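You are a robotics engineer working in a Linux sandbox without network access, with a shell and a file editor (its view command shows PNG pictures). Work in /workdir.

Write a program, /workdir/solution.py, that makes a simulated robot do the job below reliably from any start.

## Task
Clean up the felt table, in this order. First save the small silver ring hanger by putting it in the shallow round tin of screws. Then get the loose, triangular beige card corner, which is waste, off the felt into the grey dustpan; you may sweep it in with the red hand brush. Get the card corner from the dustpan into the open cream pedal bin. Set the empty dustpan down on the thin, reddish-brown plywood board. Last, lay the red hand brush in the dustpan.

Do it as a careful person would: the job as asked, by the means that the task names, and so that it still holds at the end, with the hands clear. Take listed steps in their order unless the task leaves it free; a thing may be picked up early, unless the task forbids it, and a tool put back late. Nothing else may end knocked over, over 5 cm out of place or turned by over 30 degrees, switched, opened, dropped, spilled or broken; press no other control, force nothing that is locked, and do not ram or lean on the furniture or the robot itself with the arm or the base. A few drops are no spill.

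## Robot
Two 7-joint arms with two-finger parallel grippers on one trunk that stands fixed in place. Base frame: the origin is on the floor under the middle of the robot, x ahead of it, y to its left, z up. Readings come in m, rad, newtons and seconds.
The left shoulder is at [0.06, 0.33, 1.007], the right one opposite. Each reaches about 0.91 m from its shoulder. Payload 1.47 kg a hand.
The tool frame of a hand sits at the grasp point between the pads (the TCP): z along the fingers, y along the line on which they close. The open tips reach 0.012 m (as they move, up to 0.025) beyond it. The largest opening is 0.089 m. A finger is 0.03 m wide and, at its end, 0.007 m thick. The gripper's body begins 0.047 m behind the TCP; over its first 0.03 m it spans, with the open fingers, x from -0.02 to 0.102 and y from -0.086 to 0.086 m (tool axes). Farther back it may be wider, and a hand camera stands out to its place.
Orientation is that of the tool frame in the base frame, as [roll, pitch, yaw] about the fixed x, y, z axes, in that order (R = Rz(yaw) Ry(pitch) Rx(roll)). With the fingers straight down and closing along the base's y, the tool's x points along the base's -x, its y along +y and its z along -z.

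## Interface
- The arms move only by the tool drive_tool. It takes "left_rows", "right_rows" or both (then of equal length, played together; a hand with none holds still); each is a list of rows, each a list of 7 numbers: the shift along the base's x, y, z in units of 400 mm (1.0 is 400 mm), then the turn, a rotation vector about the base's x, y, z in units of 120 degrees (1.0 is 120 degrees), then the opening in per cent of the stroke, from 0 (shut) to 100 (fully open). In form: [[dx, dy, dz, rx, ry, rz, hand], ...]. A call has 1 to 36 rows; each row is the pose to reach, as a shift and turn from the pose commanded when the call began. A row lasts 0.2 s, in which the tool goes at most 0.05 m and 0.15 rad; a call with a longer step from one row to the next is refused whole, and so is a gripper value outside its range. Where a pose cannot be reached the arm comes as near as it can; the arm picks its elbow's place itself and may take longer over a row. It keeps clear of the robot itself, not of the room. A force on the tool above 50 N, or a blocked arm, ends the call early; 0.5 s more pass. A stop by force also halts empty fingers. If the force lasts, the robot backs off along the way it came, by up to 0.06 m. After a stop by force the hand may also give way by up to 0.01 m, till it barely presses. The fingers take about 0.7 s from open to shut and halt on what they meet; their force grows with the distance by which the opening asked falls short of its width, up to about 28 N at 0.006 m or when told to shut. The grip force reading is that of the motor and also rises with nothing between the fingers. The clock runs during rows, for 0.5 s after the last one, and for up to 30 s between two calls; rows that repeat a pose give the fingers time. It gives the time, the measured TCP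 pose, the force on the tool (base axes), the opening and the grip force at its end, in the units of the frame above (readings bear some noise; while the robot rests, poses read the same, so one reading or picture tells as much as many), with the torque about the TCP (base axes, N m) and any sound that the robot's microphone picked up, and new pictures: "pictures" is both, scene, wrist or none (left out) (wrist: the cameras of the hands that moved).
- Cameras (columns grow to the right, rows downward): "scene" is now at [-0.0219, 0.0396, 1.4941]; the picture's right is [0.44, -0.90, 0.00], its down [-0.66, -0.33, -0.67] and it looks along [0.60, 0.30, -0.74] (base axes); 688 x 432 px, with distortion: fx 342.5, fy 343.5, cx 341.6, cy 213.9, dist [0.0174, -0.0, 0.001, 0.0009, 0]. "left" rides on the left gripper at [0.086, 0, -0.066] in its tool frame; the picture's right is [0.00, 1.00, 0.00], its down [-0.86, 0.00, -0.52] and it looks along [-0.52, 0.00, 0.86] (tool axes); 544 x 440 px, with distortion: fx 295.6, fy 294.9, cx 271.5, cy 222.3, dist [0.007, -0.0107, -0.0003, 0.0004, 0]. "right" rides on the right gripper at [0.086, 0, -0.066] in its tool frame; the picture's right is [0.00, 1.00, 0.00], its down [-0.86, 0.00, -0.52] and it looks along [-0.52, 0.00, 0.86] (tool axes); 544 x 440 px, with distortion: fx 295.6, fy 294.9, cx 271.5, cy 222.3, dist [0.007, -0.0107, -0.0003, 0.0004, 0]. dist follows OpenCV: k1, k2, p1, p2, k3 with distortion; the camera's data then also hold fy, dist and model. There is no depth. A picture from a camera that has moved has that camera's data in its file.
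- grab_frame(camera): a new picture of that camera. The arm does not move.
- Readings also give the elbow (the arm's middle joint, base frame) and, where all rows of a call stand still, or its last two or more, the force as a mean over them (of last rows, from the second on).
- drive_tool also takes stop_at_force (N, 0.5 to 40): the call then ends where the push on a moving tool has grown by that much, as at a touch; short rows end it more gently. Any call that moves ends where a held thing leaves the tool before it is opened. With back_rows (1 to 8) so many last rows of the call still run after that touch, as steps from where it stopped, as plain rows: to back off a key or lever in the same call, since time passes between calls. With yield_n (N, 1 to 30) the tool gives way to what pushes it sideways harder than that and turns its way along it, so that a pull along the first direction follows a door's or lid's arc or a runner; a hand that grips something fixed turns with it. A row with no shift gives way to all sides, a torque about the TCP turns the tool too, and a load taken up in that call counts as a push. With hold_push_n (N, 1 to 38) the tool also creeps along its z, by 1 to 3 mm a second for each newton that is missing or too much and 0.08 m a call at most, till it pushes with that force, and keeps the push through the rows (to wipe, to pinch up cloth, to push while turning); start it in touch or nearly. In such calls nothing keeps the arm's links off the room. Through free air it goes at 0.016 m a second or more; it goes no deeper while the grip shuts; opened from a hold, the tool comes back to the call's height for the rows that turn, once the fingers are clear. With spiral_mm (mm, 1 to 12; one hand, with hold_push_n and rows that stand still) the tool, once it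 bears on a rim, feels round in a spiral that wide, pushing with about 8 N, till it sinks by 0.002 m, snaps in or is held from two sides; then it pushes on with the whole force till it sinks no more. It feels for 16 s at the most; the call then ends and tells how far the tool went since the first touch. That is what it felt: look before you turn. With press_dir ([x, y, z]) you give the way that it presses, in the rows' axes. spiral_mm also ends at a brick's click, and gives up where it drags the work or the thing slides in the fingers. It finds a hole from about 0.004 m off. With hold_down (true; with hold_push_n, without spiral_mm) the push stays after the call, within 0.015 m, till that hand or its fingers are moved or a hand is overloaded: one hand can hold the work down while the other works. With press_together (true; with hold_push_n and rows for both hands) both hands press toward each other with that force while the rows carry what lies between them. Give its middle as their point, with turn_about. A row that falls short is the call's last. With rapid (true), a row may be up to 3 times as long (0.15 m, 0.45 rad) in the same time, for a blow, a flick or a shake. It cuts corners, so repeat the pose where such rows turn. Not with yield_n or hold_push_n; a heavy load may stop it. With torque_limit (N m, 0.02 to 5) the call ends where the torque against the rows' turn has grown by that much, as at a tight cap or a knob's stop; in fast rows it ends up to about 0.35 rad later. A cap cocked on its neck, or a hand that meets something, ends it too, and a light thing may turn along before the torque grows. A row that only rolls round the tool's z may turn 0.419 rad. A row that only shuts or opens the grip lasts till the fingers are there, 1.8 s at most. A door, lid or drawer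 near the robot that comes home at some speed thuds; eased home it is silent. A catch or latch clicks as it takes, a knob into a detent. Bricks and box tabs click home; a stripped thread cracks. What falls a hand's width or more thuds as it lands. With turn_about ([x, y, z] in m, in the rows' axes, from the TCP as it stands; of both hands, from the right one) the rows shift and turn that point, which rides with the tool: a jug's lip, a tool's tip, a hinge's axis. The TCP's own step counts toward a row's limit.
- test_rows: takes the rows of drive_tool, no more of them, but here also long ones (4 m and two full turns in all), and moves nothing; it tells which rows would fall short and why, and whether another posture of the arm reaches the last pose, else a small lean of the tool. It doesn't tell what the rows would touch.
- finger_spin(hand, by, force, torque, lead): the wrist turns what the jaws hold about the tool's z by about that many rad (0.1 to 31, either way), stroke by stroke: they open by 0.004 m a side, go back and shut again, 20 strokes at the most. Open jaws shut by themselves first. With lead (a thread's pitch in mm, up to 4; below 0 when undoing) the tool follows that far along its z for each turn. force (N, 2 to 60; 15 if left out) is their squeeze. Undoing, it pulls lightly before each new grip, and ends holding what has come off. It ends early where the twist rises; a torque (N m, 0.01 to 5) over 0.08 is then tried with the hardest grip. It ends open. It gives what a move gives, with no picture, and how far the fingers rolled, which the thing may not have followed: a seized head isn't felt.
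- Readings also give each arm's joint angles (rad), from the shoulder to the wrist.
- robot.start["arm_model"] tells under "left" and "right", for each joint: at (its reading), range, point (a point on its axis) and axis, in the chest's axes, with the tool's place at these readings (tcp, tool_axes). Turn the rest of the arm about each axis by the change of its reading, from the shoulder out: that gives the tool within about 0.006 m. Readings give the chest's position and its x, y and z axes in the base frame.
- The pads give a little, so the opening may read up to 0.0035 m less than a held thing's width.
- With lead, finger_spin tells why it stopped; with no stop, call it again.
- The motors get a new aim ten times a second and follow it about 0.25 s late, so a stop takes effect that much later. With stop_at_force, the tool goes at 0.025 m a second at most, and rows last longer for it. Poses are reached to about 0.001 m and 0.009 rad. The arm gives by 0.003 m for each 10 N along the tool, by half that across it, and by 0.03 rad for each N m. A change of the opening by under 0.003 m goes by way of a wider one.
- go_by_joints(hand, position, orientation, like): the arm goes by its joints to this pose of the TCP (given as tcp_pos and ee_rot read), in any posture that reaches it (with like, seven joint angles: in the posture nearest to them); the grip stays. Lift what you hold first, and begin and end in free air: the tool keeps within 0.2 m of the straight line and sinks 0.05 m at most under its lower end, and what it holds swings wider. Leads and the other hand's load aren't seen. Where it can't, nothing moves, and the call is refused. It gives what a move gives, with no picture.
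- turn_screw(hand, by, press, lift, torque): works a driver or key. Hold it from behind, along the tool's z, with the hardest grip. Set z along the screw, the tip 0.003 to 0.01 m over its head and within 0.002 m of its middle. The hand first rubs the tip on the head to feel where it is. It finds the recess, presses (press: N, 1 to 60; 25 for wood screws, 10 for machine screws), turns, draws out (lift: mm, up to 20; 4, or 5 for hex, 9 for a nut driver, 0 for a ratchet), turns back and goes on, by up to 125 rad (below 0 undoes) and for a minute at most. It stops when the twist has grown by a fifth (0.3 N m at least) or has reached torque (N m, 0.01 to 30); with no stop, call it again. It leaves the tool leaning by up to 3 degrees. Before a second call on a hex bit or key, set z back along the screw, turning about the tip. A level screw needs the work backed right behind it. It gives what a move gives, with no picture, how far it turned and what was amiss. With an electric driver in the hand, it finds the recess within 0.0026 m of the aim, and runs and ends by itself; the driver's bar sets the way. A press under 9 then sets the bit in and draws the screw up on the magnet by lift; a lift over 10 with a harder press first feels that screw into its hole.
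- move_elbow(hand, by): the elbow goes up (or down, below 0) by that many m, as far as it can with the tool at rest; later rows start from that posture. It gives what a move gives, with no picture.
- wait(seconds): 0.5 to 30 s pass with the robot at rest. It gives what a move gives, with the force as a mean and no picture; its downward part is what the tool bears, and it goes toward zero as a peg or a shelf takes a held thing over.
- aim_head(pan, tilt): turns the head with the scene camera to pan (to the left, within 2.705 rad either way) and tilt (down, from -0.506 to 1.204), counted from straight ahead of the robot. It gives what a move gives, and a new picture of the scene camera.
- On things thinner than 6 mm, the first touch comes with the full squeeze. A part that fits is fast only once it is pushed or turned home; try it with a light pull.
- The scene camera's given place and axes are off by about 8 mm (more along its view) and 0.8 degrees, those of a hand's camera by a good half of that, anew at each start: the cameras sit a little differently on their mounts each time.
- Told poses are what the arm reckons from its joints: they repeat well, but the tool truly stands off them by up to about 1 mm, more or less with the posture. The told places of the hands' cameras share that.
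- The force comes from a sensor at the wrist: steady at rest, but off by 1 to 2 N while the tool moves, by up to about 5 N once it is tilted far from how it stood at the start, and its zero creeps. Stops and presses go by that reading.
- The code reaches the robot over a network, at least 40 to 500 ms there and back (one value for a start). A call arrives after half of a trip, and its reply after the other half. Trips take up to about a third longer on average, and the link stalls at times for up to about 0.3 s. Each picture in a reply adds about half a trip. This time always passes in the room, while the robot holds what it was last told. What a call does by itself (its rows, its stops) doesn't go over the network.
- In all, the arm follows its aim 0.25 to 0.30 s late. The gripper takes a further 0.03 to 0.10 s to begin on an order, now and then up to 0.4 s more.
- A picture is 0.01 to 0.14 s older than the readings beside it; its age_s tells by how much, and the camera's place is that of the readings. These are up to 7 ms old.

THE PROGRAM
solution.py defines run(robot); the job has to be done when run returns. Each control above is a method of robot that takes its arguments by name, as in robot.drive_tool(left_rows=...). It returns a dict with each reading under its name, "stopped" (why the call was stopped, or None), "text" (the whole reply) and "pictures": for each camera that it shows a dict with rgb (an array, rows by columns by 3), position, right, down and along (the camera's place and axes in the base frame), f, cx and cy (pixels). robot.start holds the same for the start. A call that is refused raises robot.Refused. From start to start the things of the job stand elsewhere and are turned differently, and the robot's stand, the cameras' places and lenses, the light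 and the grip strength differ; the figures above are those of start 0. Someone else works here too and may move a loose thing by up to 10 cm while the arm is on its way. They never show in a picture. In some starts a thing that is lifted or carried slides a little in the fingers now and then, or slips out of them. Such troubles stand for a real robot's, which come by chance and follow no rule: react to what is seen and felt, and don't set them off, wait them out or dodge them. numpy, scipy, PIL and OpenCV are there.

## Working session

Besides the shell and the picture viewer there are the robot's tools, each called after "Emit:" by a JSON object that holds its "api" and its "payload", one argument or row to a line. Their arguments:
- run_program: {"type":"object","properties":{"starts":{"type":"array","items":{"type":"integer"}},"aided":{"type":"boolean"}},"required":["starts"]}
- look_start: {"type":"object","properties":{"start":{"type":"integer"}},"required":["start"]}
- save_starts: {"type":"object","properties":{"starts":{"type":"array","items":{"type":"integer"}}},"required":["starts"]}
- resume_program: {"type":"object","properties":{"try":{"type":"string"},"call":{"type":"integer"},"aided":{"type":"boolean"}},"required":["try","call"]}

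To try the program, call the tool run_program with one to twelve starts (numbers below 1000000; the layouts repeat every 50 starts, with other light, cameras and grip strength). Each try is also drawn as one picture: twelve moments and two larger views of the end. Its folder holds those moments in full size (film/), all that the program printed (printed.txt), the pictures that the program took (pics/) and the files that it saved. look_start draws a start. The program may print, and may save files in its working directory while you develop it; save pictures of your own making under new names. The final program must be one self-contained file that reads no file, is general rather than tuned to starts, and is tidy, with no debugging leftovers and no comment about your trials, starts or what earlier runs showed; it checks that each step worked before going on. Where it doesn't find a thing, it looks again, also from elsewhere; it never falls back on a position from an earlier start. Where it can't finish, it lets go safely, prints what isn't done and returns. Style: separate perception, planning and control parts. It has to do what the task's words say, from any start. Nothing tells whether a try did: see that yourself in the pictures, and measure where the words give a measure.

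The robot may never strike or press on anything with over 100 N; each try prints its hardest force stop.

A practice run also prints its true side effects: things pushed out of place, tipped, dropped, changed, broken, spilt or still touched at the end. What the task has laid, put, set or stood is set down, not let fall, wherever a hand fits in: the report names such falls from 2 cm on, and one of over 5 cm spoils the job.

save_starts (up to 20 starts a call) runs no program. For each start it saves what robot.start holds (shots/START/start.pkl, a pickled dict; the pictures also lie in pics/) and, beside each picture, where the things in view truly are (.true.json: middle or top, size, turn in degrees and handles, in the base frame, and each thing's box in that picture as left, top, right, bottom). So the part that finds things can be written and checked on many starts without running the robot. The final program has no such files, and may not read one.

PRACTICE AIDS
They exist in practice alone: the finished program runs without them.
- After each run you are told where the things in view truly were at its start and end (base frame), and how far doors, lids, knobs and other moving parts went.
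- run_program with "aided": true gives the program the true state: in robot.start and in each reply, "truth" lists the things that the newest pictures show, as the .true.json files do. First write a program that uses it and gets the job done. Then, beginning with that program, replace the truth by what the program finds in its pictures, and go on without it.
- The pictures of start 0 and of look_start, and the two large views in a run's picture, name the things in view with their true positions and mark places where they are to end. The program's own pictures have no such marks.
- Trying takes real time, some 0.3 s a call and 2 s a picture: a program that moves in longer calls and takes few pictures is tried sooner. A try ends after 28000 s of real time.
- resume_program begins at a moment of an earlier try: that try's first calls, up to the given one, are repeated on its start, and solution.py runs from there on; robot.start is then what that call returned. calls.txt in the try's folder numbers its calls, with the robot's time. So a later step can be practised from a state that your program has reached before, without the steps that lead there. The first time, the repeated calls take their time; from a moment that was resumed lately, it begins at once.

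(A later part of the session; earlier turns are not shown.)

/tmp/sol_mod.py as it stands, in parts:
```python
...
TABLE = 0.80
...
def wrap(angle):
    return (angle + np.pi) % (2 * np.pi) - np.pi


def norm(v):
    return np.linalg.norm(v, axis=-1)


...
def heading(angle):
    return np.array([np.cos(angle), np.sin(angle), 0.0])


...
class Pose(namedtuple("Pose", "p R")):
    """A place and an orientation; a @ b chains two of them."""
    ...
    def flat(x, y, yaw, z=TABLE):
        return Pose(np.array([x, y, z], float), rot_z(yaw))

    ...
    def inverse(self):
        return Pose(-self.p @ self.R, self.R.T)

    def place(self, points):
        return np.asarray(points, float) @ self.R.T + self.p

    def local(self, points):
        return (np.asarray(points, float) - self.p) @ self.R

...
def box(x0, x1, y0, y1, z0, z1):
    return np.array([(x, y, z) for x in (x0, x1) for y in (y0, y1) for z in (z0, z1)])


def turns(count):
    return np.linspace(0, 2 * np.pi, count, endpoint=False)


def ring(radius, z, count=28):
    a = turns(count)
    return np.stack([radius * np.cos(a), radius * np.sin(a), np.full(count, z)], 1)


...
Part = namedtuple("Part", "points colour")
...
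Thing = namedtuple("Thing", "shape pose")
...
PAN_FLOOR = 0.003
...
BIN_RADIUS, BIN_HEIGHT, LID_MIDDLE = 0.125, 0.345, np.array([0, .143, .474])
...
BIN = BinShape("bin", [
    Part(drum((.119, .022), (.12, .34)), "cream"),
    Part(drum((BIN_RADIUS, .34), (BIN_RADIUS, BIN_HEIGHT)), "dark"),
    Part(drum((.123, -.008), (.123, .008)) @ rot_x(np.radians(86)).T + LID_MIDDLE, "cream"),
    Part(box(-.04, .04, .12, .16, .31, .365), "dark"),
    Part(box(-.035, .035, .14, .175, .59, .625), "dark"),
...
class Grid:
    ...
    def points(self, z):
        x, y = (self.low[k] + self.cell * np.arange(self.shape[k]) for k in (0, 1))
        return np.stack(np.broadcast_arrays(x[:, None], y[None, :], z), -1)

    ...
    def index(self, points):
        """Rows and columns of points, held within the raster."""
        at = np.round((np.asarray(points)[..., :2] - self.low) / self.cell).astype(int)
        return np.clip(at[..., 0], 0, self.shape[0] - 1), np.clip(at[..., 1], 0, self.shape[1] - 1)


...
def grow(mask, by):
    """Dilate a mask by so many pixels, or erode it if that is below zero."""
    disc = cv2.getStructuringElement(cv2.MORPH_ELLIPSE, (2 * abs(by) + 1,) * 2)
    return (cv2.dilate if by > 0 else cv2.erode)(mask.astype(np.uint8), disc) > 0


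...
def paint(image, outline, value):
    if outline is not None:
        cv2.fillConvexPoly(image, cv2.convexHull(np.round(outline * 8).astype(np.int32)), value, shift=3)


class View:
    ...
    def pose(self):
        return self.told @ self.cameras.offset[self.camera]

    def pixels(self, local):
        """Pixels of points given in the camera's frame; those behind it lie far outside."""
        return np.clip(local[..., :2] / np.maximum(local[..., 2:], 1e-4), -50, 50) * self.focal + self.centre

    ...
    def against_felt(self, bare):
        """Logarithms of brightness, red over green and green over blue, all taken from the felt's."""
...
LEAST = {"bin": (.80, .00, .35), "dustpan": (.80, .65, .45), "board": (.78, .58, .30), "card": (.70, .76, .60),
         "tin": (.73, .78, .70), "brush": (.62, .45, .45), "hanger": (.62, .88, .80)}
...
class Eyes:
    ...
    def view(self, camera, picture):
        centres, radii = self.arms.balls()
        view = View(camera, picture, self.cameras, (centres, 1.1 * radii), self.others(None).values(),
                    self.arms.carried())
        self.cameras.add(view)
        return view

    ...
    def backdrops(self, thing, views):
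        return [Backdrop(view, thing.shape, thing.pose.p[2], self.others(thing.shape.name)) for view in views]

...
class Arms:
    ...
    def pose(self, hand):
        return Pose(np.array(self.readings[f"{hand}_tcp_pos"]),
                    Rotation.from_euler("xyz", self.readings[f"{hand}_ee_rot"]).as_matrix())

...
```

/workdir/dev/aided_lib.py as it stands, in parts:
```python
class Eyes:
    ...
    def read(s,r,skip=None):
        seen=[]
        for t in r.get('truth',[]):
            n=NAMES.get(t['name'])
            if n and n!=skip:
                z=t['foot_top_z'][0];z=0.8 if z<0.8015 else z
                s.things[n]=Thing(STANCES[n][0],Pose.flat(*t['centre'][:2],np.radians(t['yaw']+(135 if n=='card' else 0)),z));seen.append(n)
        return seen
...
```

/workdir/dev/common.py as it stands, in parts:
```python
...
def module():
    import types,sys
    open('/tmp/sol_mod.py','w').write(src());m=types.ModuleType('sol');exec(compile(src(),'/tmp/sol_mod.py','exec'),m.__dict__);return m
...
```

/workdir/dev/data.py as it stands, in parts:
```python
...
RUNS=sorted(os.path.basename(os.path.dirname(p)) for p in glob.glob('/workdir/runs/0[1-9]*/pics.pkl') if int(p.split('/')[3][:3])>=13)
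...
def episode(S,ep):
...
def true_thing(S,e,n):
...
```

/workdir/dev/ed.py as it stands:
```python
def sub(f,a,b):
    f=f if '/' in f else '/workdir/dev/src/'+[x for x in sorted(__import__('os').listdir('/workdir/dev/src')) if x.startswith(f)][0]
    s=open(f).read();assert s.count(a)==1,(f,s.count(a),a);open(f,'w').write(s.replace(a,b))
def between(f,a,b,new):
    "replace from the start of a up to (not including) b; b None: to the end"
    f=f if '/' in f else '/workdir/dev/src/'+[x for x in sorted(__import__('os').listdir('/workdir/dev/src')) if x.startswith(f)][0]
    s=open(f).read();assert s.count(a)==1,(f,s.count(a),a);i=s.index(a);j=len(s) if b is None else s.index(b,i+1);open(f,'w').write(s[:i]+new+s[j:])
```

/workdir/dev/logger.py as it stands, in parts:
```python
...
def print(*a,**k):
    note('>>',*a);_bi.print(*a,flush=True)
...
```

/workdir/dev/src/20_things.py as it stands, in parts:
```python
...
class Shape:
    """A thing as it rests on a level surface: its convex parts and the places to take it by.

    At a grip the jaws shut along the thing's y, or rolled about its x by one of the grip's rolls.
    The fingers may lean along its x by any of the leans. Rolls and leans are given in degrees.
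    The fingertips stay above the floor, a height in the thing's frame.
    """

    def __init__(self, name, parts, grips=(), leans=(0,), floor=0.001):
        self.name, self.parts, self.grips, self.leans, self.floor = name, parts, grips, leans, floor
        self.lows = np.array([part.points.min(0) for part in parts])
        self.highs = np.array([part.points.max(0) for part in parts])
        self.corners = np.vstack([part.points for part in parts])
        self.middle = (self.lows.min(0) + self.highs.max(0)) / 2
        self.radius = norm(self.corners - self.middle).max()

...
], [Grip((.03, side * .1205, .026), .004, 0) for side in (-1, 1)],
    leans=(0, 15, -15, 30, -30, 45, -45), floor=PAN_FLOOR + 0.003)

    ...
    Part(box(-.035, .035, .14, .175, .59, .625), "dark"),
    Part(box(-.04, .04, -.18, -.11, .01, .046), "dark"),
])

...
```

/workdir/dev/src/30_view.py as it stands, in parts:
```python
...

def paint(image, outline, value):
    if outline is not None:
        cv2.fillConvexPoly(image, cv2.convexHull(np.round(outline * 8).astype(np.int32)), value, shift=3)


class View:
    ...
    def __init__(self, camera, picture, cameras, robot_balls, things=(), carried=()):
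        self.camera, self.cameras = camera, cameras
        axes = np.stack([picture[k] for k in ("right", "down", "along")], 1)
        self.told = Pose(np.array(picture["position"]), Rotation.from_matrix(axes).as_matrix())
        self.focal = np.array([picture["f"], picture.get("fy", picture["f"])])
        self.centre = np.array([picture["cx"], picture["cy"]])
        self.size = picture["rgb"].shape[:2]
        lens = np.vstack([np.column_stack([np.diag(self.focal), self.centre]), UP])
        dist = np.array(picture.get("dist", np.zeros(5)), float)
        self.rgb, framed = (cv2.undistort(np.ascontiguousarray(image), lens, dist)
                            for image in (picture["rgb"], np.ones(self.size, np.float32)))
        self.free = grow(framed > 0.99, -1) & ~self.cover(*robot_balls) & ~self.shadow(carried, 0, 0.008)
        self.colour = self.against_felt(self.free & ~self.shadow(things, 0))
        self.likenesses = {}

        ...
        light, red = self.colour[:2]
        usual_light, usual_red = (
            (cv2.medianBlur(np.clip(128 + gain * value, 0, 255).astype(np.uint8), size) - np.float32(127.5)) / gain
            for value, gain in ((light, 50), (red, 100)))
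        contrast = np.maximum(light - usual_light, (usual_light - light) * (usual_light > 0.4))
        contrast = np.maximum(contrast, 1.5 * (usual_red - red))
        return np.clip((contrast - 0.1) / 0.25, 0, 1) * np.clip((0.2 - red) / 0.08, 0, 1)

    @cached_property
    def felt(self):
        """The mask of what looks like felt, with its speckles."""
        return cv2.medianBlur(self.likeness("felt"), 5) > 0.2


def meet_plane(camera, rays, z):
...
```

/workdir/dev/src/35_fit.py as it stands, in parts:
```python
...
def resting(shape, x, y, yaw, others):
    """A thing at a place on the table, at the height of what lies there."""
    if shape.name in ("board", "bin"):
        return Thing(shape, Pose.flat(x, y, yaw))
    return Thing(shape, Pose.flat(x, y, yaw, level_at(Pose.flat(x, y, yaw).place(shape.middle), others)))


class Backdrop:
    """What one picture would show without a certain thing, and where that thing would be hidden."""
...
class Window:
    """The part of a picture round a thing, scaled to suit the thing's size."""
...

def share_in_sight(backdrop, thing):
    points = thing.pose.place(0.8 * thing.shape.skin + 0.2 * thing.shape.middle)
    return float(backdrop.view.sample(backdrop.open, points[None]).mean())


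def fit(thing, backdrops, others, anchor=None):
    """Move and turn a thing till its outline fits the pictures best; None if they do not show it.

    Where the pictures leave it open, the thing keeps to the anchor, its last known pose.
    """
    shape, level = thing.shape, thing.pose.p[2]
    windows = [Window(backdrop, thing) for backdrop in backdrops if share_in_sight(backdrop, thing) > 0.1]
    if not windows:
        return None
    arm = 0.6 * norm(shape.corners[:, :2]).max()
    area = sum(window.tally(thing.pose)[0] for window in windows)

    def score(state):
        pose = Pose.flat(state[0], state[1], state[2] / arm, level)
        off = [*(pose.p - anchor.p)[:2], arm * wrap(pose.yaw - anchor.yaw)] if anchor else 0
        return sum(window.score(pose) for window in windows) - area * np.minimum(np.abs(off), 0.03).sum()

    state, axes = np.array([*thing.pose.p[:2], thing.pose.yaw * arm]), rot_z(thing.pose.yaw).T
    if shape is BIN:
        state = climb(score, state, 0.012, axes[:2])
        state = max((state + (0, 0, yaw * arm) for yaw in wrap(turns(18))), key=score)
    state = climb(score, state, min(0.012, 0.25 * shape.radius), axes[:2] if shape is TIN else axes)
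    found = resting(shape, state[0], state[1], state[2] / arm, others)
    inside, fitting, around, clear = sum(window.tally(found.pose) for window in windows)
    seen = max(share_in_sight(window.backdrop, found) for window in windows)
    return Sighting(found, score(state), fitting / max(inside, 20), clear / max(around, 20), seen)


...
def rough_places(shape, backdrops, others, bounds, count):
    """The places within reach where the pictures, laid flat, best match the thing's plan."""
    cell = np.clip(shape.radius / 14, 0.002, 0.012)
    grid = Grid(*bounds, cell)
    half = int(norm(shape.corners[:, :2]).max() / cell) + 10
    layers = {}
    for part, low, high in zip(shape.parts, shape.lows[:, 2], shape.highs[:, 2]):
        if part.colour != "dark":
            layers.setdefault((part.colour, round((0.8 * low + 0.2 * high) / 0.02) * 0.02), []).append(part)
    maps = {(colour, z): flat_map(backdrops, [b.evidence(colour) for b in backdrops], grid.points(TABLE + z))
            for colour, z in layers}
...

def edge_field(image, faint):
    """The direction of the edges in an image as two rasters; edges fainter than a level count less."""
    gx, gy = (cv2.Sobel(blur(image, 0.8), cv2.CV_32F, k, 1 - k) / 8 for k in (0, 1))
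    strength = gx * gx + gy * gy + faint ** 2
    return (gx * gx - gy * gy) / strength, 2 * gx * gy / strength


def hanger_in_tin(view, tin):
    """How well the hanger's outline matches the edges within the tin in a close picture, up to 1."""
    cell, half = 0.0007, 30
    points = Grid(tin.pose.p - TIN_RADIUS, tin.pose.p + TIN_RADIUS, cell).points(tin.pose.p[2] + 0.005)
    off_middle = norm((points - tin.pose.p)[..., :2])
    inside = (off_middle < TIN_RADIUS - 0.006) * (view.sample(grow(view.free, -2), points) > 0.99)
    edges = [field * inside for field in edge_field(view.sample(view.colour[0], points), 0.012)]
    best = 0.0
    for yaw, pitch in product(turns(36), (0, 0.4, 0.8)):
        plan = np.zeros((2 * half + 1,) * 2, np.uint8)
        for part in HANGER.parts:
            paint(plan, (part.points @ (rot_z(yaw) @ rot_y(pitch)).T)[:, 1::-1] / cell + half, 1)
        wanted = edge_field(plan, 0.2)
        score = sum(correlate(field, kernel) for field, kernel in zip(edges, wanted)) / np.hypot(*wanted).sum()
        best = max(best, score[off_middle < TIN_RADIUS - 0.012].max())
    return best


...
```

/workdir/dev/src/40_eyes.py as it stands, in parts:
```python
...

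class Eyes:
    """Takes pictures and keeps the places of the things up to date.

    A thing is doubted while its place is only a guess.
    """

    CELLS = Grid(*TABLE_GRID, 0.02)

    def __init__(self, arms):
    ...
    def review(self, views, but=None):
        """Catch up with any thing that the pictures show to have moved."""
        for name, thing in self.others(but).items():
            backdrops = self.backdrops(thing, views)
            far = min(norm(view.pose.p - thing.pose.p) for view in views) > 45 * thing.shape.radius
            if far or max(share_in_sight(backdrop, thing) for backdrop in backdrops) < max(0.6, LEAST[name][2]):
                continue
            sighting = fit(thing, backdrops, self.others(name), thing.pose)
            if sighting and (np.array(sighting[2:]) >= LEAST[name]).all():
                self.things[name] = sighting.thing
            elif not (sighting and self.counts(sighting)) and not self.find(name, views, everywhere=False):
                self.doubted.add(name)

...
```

View /workdir/view/a.png

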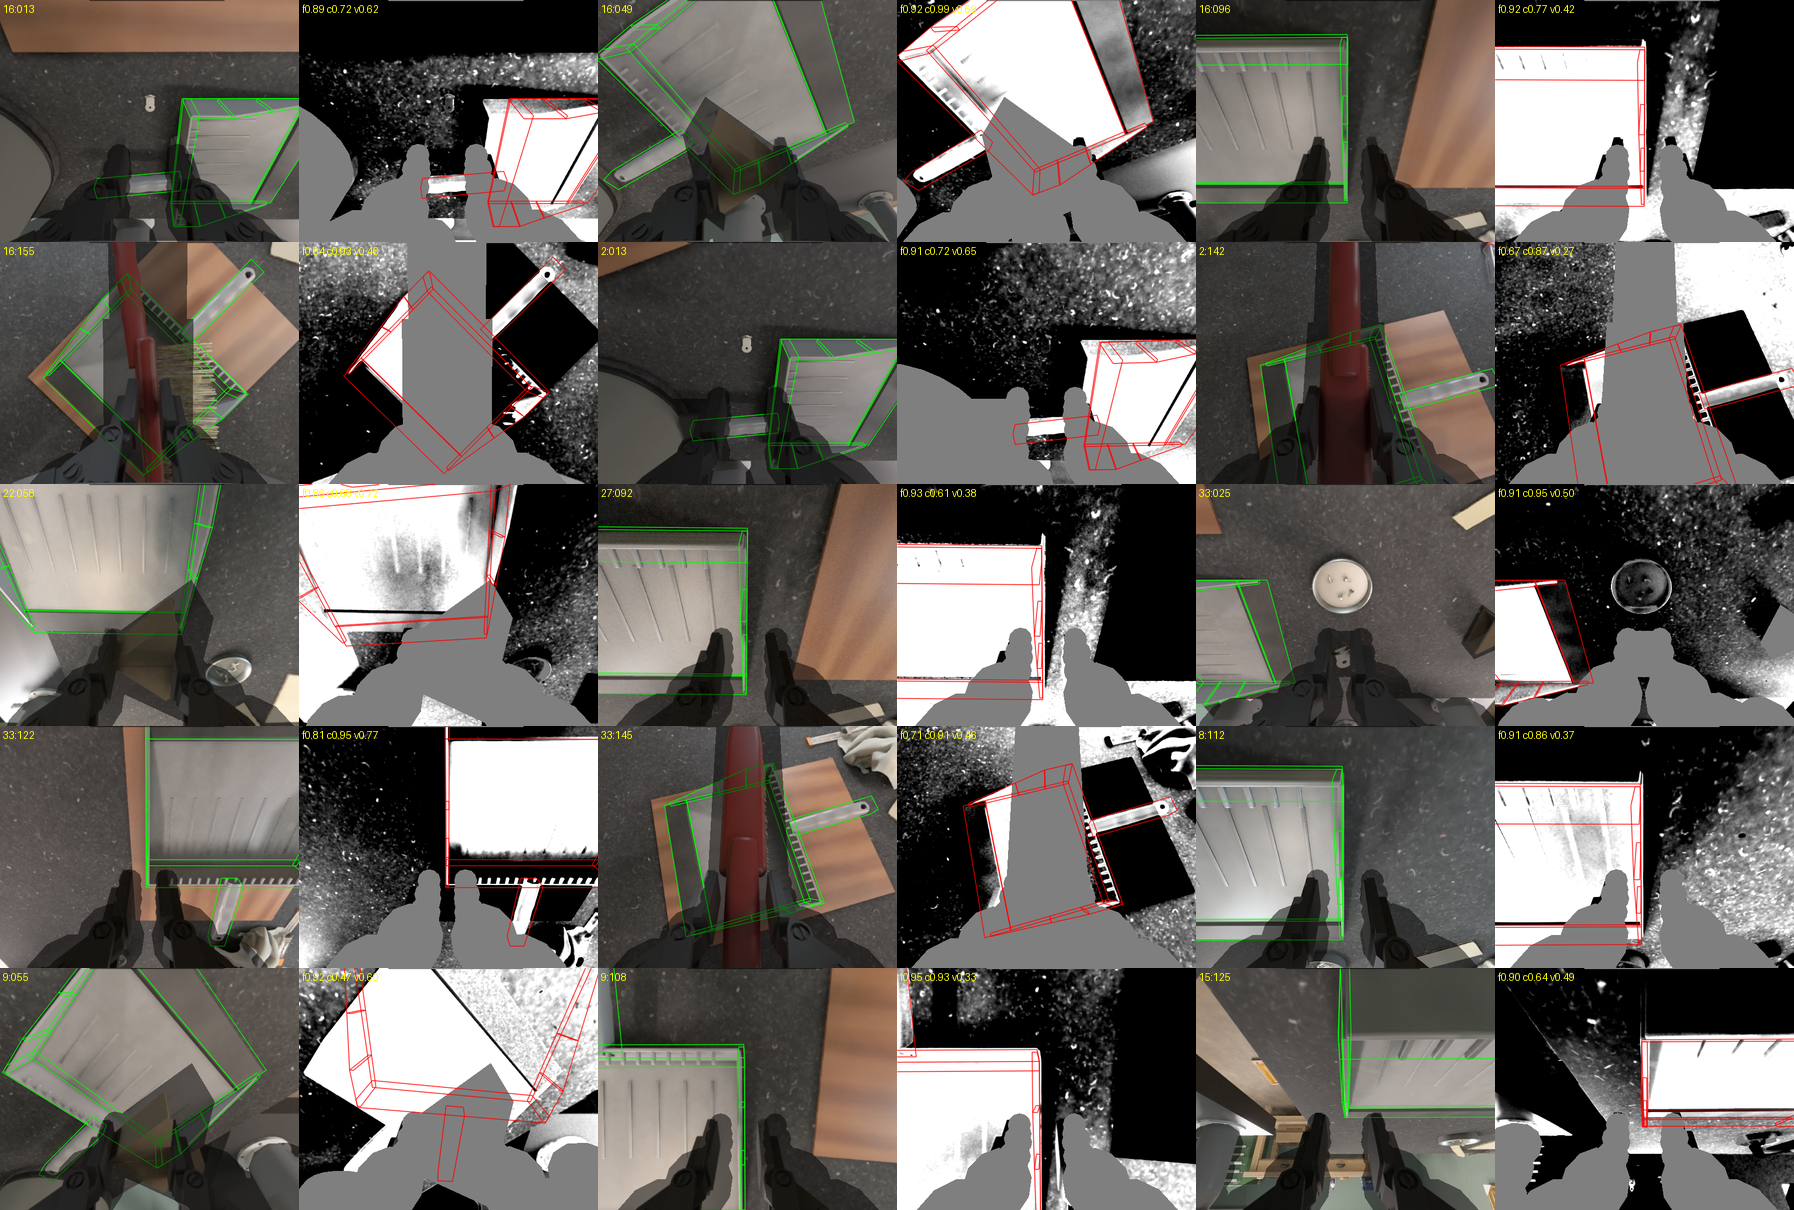

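```bash
cd /workdir/dev; python3 - <<'E'
from ed import *
sub('20','''    The fingertips stay above the floor, a height in the thing's frame.
''','''    The fingertips stay above the floor, a height in the thing's frame. A thing that is too large
    to be known by its outline in a close picture has lines: chains of points along its plainest edges.
''')
sub('20','leans=(0,), floor=0.001):','leans=(0,), floor=0.001, lines=()):')
sub('20','''        self.lows = np.array([part.points.min(0)''','''        self.edges = np.array([pair for line in lines for pair in zip(line, line[1:])])
        self.lows = np.array([part.points.min(0)''')
sub('20','''30, -30, 45, -45), floor=PAN_FLOOR + 0.003)''','''30, -30, 45, -45), floor=PAN_FLOOR + 0.003, lines=[
    *(np.array([(-.044, 0, .05), (.005, 0, .05), (.06, 0, .034), (.11, 0, .02), (.16, 0, .006)]) + (0, y, 0)
      for y in (-.121, .121)),
    *(np.linspace((x, -.12, z), (x, .12, z), 5) for x, z in ((-.045, .05), (.128, .003), (.1715, .001))),
    *(np.linspace((-.05, y, .047), (-.16, y, .06), 3) for y in (-.012, .012))])''')
sub('20','''    Part(box(-.04, .04, -.18, -.11, .01, .046), "dark"),
])''','''    Part(box(-.04, .04, -.18, -.11, .01, .046), "dark"),
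], lines=[np.resize(ring(.121, BIN_HEIGHT), (29, 3))])''')
sub('30','''        self.colour = self.against_felt(''','''        self.close = self.told.p[2] < TABLE + 0.33 or any(
            shape is BIN and norm((pose.p - self.told.p)[:2]) < 0.28 for shape, pose in things)
        self.colour = self.against_felt(''')
sub('30','''    @cached_property
    def felt(self):''','''    @cached_property
    def edges(self):
        return edge_field(self.colour[0], 0.015)

    @cached_property
    def felt(self):''')
s=open('src/35_fit.py').read();i=s.index('def edge_field');j=s.index('def hanger_in_tin');f=s[i:j]
open('src/35_fit.py','w').write(s[:i]+s[j:])
sub('30','def paint(image',f+'def paint(image')
sub('35','def share_in_sight','''class EdgeWindow:
    """A close picture of a large thing, judged by its edges."""

    OFFSETS = np.linspace(-0.012, 0.012, 25)
    BREADTH = 20

    def __init__(self, backdrop, thing):
        self.backdrop, self.view, self.camera = backdrop, backdrop.view, backdrop.view.pose
        self.edges = thing.shape.edges
        self.field = np.dstack([*self.view.edges, np.ones(self.view.size)]).astype(np.float32)
        self.field *= grow(backdrop.open, -2)[..., None]

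    def responses(self, pose):
        """For each edge, its pixels in sight and how many lie on a like edge at each sideways offset."""
        ends = (self.camera.inverse() @ pose).place(self.edges)
        ends = ends[ends[..., 2].min(1) > 0.06]
        if not len(ends):
            return np.zeros(1), np.zeros((1, len(self.OFFSETS)))
        first, last = self.view.pixels(ends[:, 0]), self.view.pixels(ends[:, 1])
        length = norm(last - first) + 1e-6
        nx, ny = ((last - first)[:, ::-1] * (1, -1) / length[:, None]).T
        sideways = np.stack([nx, ny], 1) * self.view.focal[0] / ends[..., 2].mean(1)[:, None]
        spots = np.linspace(first, last, 14)[1:-1, :, None] + sideways[:, None] * self.OFFSETS[:, None]
        spots = spots.reshape(12, -1, 2).astype(np.float32)
        found = cv2.remap(self.field, spots, None, cv2.INTER_LINEAR).mean(0).reshape(len(ends), -1, 3)
        alike = found[..., 0] * (nx * nx - ny * ny)[:, None] + found[..., 1] * (2 * nx * ny)[:, None]
        return length * found[:, len(self.OFFSETS) // 2, 2], length[:, None] * np.maximum(alike, 0)

    def score(self, pose):
        return self.BREADTH * (self.responses(pose)[1] * (1 - abs(self.OFFSETS) / 0.012)).max(1).sum()

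    def tally(self, pose):
        in_sight, alike = self.responses(pose)
        total, met = in_sight.sum(), alike[:, abs(self.OFFSETS) < 0.0025].max(1).sum()
        return self.BREADTH * np.array([total, min(total, 0.3 * total + met), total, total])


def by_edges(shape, view):
    return view.close and len(shape.edges) > 0


def share_in_sight''')
sub('35','''    windows = [Window(backdrop, thing) for backdrop in backdrops if share_in_sight(backdrop, thing) > 0.1]''','''    windows = [(EdgeWindow if by_edges(shape, backdrop.view) else Window)(backdrop, thing)
               for backdrop in backdrops if share_in_sight(backdrop, thing) > 0.1]''')
sub('35','''    cell = np.clip(shape.radius / 14''','''    backdrops = [backdrop for backdrop in backdrops if not by_edges(shape, backdrop.view)]
    if not backdrops:
        return
    cell = np.clip(shape.radius / 14''')
sub('40','''            far = min(norm(view.pose.p - thing.pose.p) for view in views) > 45 * thing.shape.radius
            if far or max(share_in_sight(backdrop, thing) for backdrop in backdrops) < max(0.6, LEAST[name][2]):
                continue
''','''            if not backdrops or max(share_in_sight(backdrop, thing) for backdrop in backdrops) < max(0.6, LEAST[name][2]):
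                continue
''')
sub('40','''            backdrops = self.backdrops(thing, views)
            if not''','''            backdrops = self.backdrops(thing, [view for view in views if shows_well(view, thing)])
            if not''')
sub('40','class Eyes:','''def shows_well(view, thing):
    """Whether a camera is near enough to a thing, and looks down on it steeply enough."""
    ray = view.pose.p - thing.pose.p
    return norm(ray) < 35 * thing.shape.radius and ray[2] > 0.55 * norm(ray)


class Eyes:''')
E
cat > tedge.py <<'E'
from data import *
S=module();n=sys.argv[1];rng=np.random.default_rng(0);R=[];F=[]
for ep in RUNS[:8]:
    for e in episode(S,ep):
        v=e['view']
        if not v.close or not resting(e,n) or e['stage']=='survey': continue
        t=true_thing(S,e,n);others={k:true_thing(S,e,k) for k in S.STANCES if k!=n and resting(e,k)};B=S.Backdrop(v,t.shape,t.pose.p[2],others)
        if S.share_in_sight(B,t)<.2 or not S.shows_well(v,t): continue
        p=S.Pose.flat(*(t.pose.p[:2]+.006*S.heading(rng.random()*7)[:2]),t.pose.yaw+.02,t.pose.p[2]);s=S.fit(S.Thing(t.shape,p),[B],others,p)
        d=t.pose.local(s.thing.pose.p)*1000;R.append((*d[:2],np.degrees(S.wrap(s.thing.pose.yaw-t.pose.yaw)),s.fill,s.seen))
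        if abs(d[:2]).max()>6 or s.fill<.7: print(e['tag'],e['stage'][:2],np.round(R[-1],2))
        for a in S.turns(4):
            p=t.pose@S.Pose.flat(*(.05*S.heading(a))[:2],0,0);s=S.fit(S.Thing(t.shape,p),[B],others,p)
            if s and np.linalg.norm(s.thing.pose.p-t.pose.p)>.015: F.append(s.fill)
print(len(R),np.percentile(R,[0,10,50,90,100],axis=0).round(2));print('false fill',len(F),np.percentile(F,[10,50,90,97,100]).round(2))
E
OMP_NUM_THREADS=1 timeout 550 python3 tedge.py dustpan & OMP_NUM_THREADS=1 timeout 550 python3 tedge.py bin > /tmp/b.txt; wait; cat /tmp/b.txt
```

```text
13/15 018_l ('take', 'hanger') [-7.93 10.22  1.15  0.4   0.39]
13/15 025_l ('held', 'hanger') [-56.16  45.5   21.2    0.48   0.52]
13/15 060_r ('put', 'card') [-5.31 -1.07  1.15  0.61  0.73]
13/15 062_r ('put', 'card') [11.54 -5.8   0.98  0.72  0.6 ]
13/15 067_r ('done', 'card') [12.4   2.17  0.98  0.6   0.85]
13/15 089_l ('take', 'card') [ 8.66 -8.85  1.15  0.43  0.9 ]
13/15 091_l ('take', 'card') [10.86  3.42  1.15  0.51  0.62]
13/15 096_l ('held', 'card') [ 5.67 14.68  1.15  0.45  0.65]
13/15 123_l ('take', 'dustpan') [ 16.09 -24.36   1.15   0.43   0.56]
13/15 147_l ('done', 'dustpan') [10.2  18.03  6.58  0.38  0.21]
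13/16 013_l ('take', 'hanger') [ 4.56  7.83 -3.61  0.62  0.65]
13/16 020_l ('held', 'hanger') [ 5.44  7.18 -4.46  0.67  0.67]
13/16 051_l ('put', 'card') [2.93 5.86 1.15 0.58 0.63]
13/16 063_l ('take', 'card') [4.67 6.22 0.64 0.62 0.69]
13/16 094_l ('take', 'dustpan') [18.69 40.34 -3.78  0.54  0.87]
13/16 096_l ('take', 'dustpan') [31.01 24.4  -4.29  0.51  0.56]
13/16 119_l ('done', 'dustpan') [11.62 25.44  0.3   0.53  0.83]
13/16 141_l ('take', 'brush') [ 5.85 -3.41 -4.29  0.41  0.21]
13/2 013_l ('take', 'hanger') [ 3.67  3.47 -4.29  0.64  0.65]
13/2 020_l ('held', 'hanger') [ 3.43 11.   -4.29  0.69  0.67]
13/2 043_l ('take', 'card') [-3.76 -0.68 -1.57  0.64  0.63]
13/2 051_l ('held', 'card') [-2.17 -0.22 -0.89  0.62  0.34]
13/2 059_l ('put', 'card') [ 5.38 15.86  1.32  0.58  0.56]
13/2 070_l ('take', 'card') [ 1.54 -5.8   2.51  0.6   0.65]
13/2 096_l ('take', 'dustpan') [10.24 18.04  1.15  0.51  0.79]
13/2 098_l ('take', 'dustpan') [2.18 7.67 9.3  0.49 0.46]
13/2 122_l ('done', 'dustpan') [ 8.1  54.76  0.64  0.54  0.79]
13/2 132_l ('take', 'brush') [11.21 17.85  0.98  0.49  0.24]
13/2 142_l ('put', 'brush') [8.33 4.68 1.15 0.42 0.25]
13/2 144_l ('put', 'brush') [ 13.08 -14.89  -4.29   0.48   0.38]
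13/2 149_l ('done', 'brush') [ 8.53 -8.37  1.15  0.41  0.5 ]
13/22 058_r ('put', 'card') [3.22 5.31 1.15 0.57 0.58]
13/22 066_r ('done', 'card') [6.2  8.93 1.49 0.53 0.65]
13/22 082_l ('take', 'card') [ 8.03 14.16 -0.21  0.49  0.94]
13/22 085_l ('take', 'card') [16.41  5.71  1.83  0.5   0.63]
13/22 090_l ('held', 'card') [16.11  4.61  1.15  0.42  0.69]
13/22 126_l ('take', 'dustpan') [10.91 29.73 -0.04  0.58  0.85]
13/22 129_l ('take', 'dustpan') [-16.9   31.45  -9.73   0.56   0.6 ]
13/22 147_l ('done', 'dustpan') [11.15  8.61 -0.21  0.49  0.73]
13/22 153_l ('take', 'brush') [ -2.31 -37.21  -0.21   0.77   0.46]
13/22 160_l ('held', 'brush') [ 1.05 -6.72 -4.63  1.    0.4 ]
13/22 167_l ('put', 'brush') [5.33 3.89 1.15 0.39 0.23]
13/22 169_l ('put', 'brush') [  5.9  -25.21   1.15   0.48   0.5 ]
13/22 174_l ('done', 'brush') [ 11.87 -23.39  -2.93   0.48   0.79]
13/27 011_l ('take', 'hanger') [  1.97 -17.51  -4.29   0.68   0.56]
13/27 019_l ('held', 'hanger') [ 0.5   7.91 -4.29  0.69  0.63]
13/27 049_l ('put', 'card') [ 3.79 -2.8  -3.61  0.5   0.58]
13/27 054_l ('done', 'card') [ 3.41 -1.6  -0.21  0.68  0.81]
13/27 060_l ('take', 'card') [10.4  -6.05  1.32  0.48  0.73]
13/27 090_l ('take', 'dustpan') [22.86 22.53 -7.69  0.54  0.81]
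13/27 092_l ('take', 'dustpan') [11.15  5.37  1.32  0.5   0.46]
13/27 116_l ('done', 'dustpan') [ 6.83 24.86 -4.29  0.53  0.81]
13/33 014_l ('take', 'hanger') [ 5.17  5.68 -3.95  0.63  0.65]
13/33 051_l ('put', 'card') [-12.74 -18.16   1.15   0.43   0.73]
13/33 053_l ('put', 'card') [ 3.72 -2.59  1.15  0.49  0.58]
13/33 058_l ('done', 'card') [-4.02 16.65  1.32  0.43  0.71]
13/33 069_l ('take', 'card') [ 9.46 27.23  0.81  0.42  0.85]
13/33 072_l ('take', 'card') [3.35 0.08 2.51 0.51 0.65]
13/33 077_l ('held', 'card') [9.09 4.18 1.15 0.44 0.69]
13/33 098_l ('take', 'dustpan') [  9.74 -17.5    0.81   0.47   0.67]
13/33 100_l ('take', 'dustpan') [ 3.64 -8.06  1.32  0.41  0.37]
13/33 122_l ('done', 'dustpan') [  8.76 -16.     1.15   0.56   0.69]
13/33 133_l ('take', 'brush') [-3.59 -6.27  3.86  0.61  0.4 ]
13/33 140_l ('held', 'brush') [ -4.32 -21.6    6.41   0.64   0.44]
13/33 145_l ('put', 'brush') [12.33 -7.59  1.15  0.4   0.41]
13/33 147_l ('put', 'brush') [13.42 -5.21 -1.57  0.45  0.57]
13/33 151_l ('done', 'brush') [ 9.95 -4.42  0.64  0.42  0.71]
13/8 013_l ('take', 'hanger') [ 4.57 13.89 -4.46  0.68  0.63]
13/8 020_l ('held', 'hanger') [ -0.86 -32.01  -4.29   0.75   0.54]
13/8 023_l ('put', 'hanger') [9.17 5.15 1.15 0.4  0.52]
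13/8 031_l ('done', 'hanger') [10.92 29.45  1.15  0.45  0.5 ]
13/8 049_l ('put', 'card') [25.41  6.31  1.15  0.43  0.56]
13/8 051_l ('put', 'card') [ 9.18 -0.75  3.69  0.51  0.5 ]
13/8 056_l ('done', 'card') [9.52 7.97 1.83 0.46 0.93]
13/8 059_l ('take', 'card') [14.08 15.42 -0.21  0.44  0.94]
13/8 062_l ('take', 'card') [15.09  0.3   1.49  0.53  0.58]
13/8 067_l ('held', 'card') [ 8.85 11.04  1.15  0.43  0.67]
13/8 091_l ('take', 'dustpan') [ 4.22 20.21  1.15  0.43  0.69]
13/8 094_l ('take', 'dustpan') [13.67 -5.61  6.58  0.5   0.32]
13/8 110_l ('take', 'dustpan') [-6.06  4.5   6.58  0.44  0.67]
13/8 112_l ('take', 'dustpan') [ 6.16 16.63 -1.57  0.51  0.46]
13/8 121_l ('take', 'dustpan') [13.48 21.09  1.15  0.51  0.76]
13/8 123_l ('take', 'dustpan') [-17.57  -2.46   1.15   0.37   0.4 ]
13/8 146_l ('done', 'dustpan') [ 9.67 30.42 -0.38  0.54  0.79]
13/8 164_l ('take', 'brush') [ 7.86 17.57  1.15  0.47  0.6 ]
13/8 171_l ('held', 'brush') [10.46  7.8   0.47  0.65  0.33]
13/8 173_l ('put', 'brush') [ 10.2  -20.76  -2.93   0.51   0.3 ]
13/8 175_l ('put', 'brush') [ 8.36 -5.5   1.15  0.51  0.29]
13/8 180_l ('done', 'brush') [ 4.7  16.98  0.98  0.45  0.33]
13/9 014_r ('take', 'hanger') [ 3.7  18.5  -8.03  0.57  0.44]
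13/9 021_r ('held', 'hanger') [11.6   9.67  1.32  0.65  0.37]
13/9 105_r ('take', 'dustpan') [15.07 32.68  0.98  0.51  0.84]
13/9 108_r ('take', 'dustpan') [29.84 18.6   0.47  0.62  0.46]
13/9 116_r ('take', 'dustpan') [27.33 32.05  1.15  0.54  0.87]
13/9 118_r ('take', 'dustpan') [17.18 49.77 -1.57  0.53  0.58]
13/9 137_r ('done', 'dustpan') [10.94 30.58  1.15  0.54  0.87]
13/9 155_r ('put', 'brush') [ 6.98 -7.49  2.    0.44  0.27]
13/9 157_r ('put', 'brush') [10.28 -3.17  1.49  0.42  0.37]
13/9 162_r ('done', 'brush') [  1.74 -17.72  -4.46   0.45   0.6 ]
127 [[-56.16 -37.21  -9.73   0.37   0.21]
 [ -4.14 -11.27  -4.29   0.42   0.36]
 [  5.17   2.17   0.98   0.54   0.63]
 [ 13.83  25.09   1.83   0.9    0.85]
 [ 31.01  54.76  21.2    1.     0.94]]
false fill 454 [0.42 0.51 0.71 0.81 1.  ]
13/16 077_l ('put', 'card') [-6.62 -5.75  4.09  0.66  0.73]
13/16 080_l ('put', 'card') [ 9.04 -2.16  1.33  0.77  0.64]
13/16 086_l ('done', 'card') [-6.13 -5.83  1.33  0.61  0.84]
13/2 080_l ('put', 'card') [2.96 0.63 4.46 0.68 0.67]
13/2 089_l ('done', 'card') [2.59 0.57 1.15 0.6  0.85]
13/22 114_l ('done', 'card') [ 1.96 -0.85  1.15  0.63  0.82]
13/27 072_l ('put', 'card') [ 8.9  -5.82  1.88  0.71  0.62]
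13/27 075_l ('put', 'card') [ -6.64 -10.    -1.06   0.68   0.41]
13/27 081_l ('done', 'card') [ 9.7  -5.57  3.9   0.69  0.87]
13/33 082_l ('put', 'card') [3.59 4.73 1.15 0.68 0.67]
13/33 091_l ('done', 'card') [ 4.06 -0.6   1.15  0.62  0.86]
13/8 073_l ('put', 'card') [-5.74 -4.7   1.15  0.67  0.74]
13/8 082_l ('done', 'card') [-2.67  0.81  1.51  0.62  0.81]
13/9 081_r ('put', 'card') [-3.48 -4.1   1.15  0.57  0.51]
13/9 084_r ('put', 'card') [  3.82 -11.7    0.96   0.66   0.45]
13/9 090_r ('done', 'card') [-3.32 -4.02  1.15  0.55  0.84]
21 [[ -6.64 -11.7   -1.06   0.55   0.41]
 [ -6.13  -5.83   0.96   0.6    0.51]
 [  0.94  -2.31   1.15   0.68   0.67]
 [  8.9    2.21   4.09   0.77   0.85]
 [  9.7    4.73   4.46   0.86   0.87]]
false fill 60 [0.46 0.51 0.6  0.64 0.82]
```

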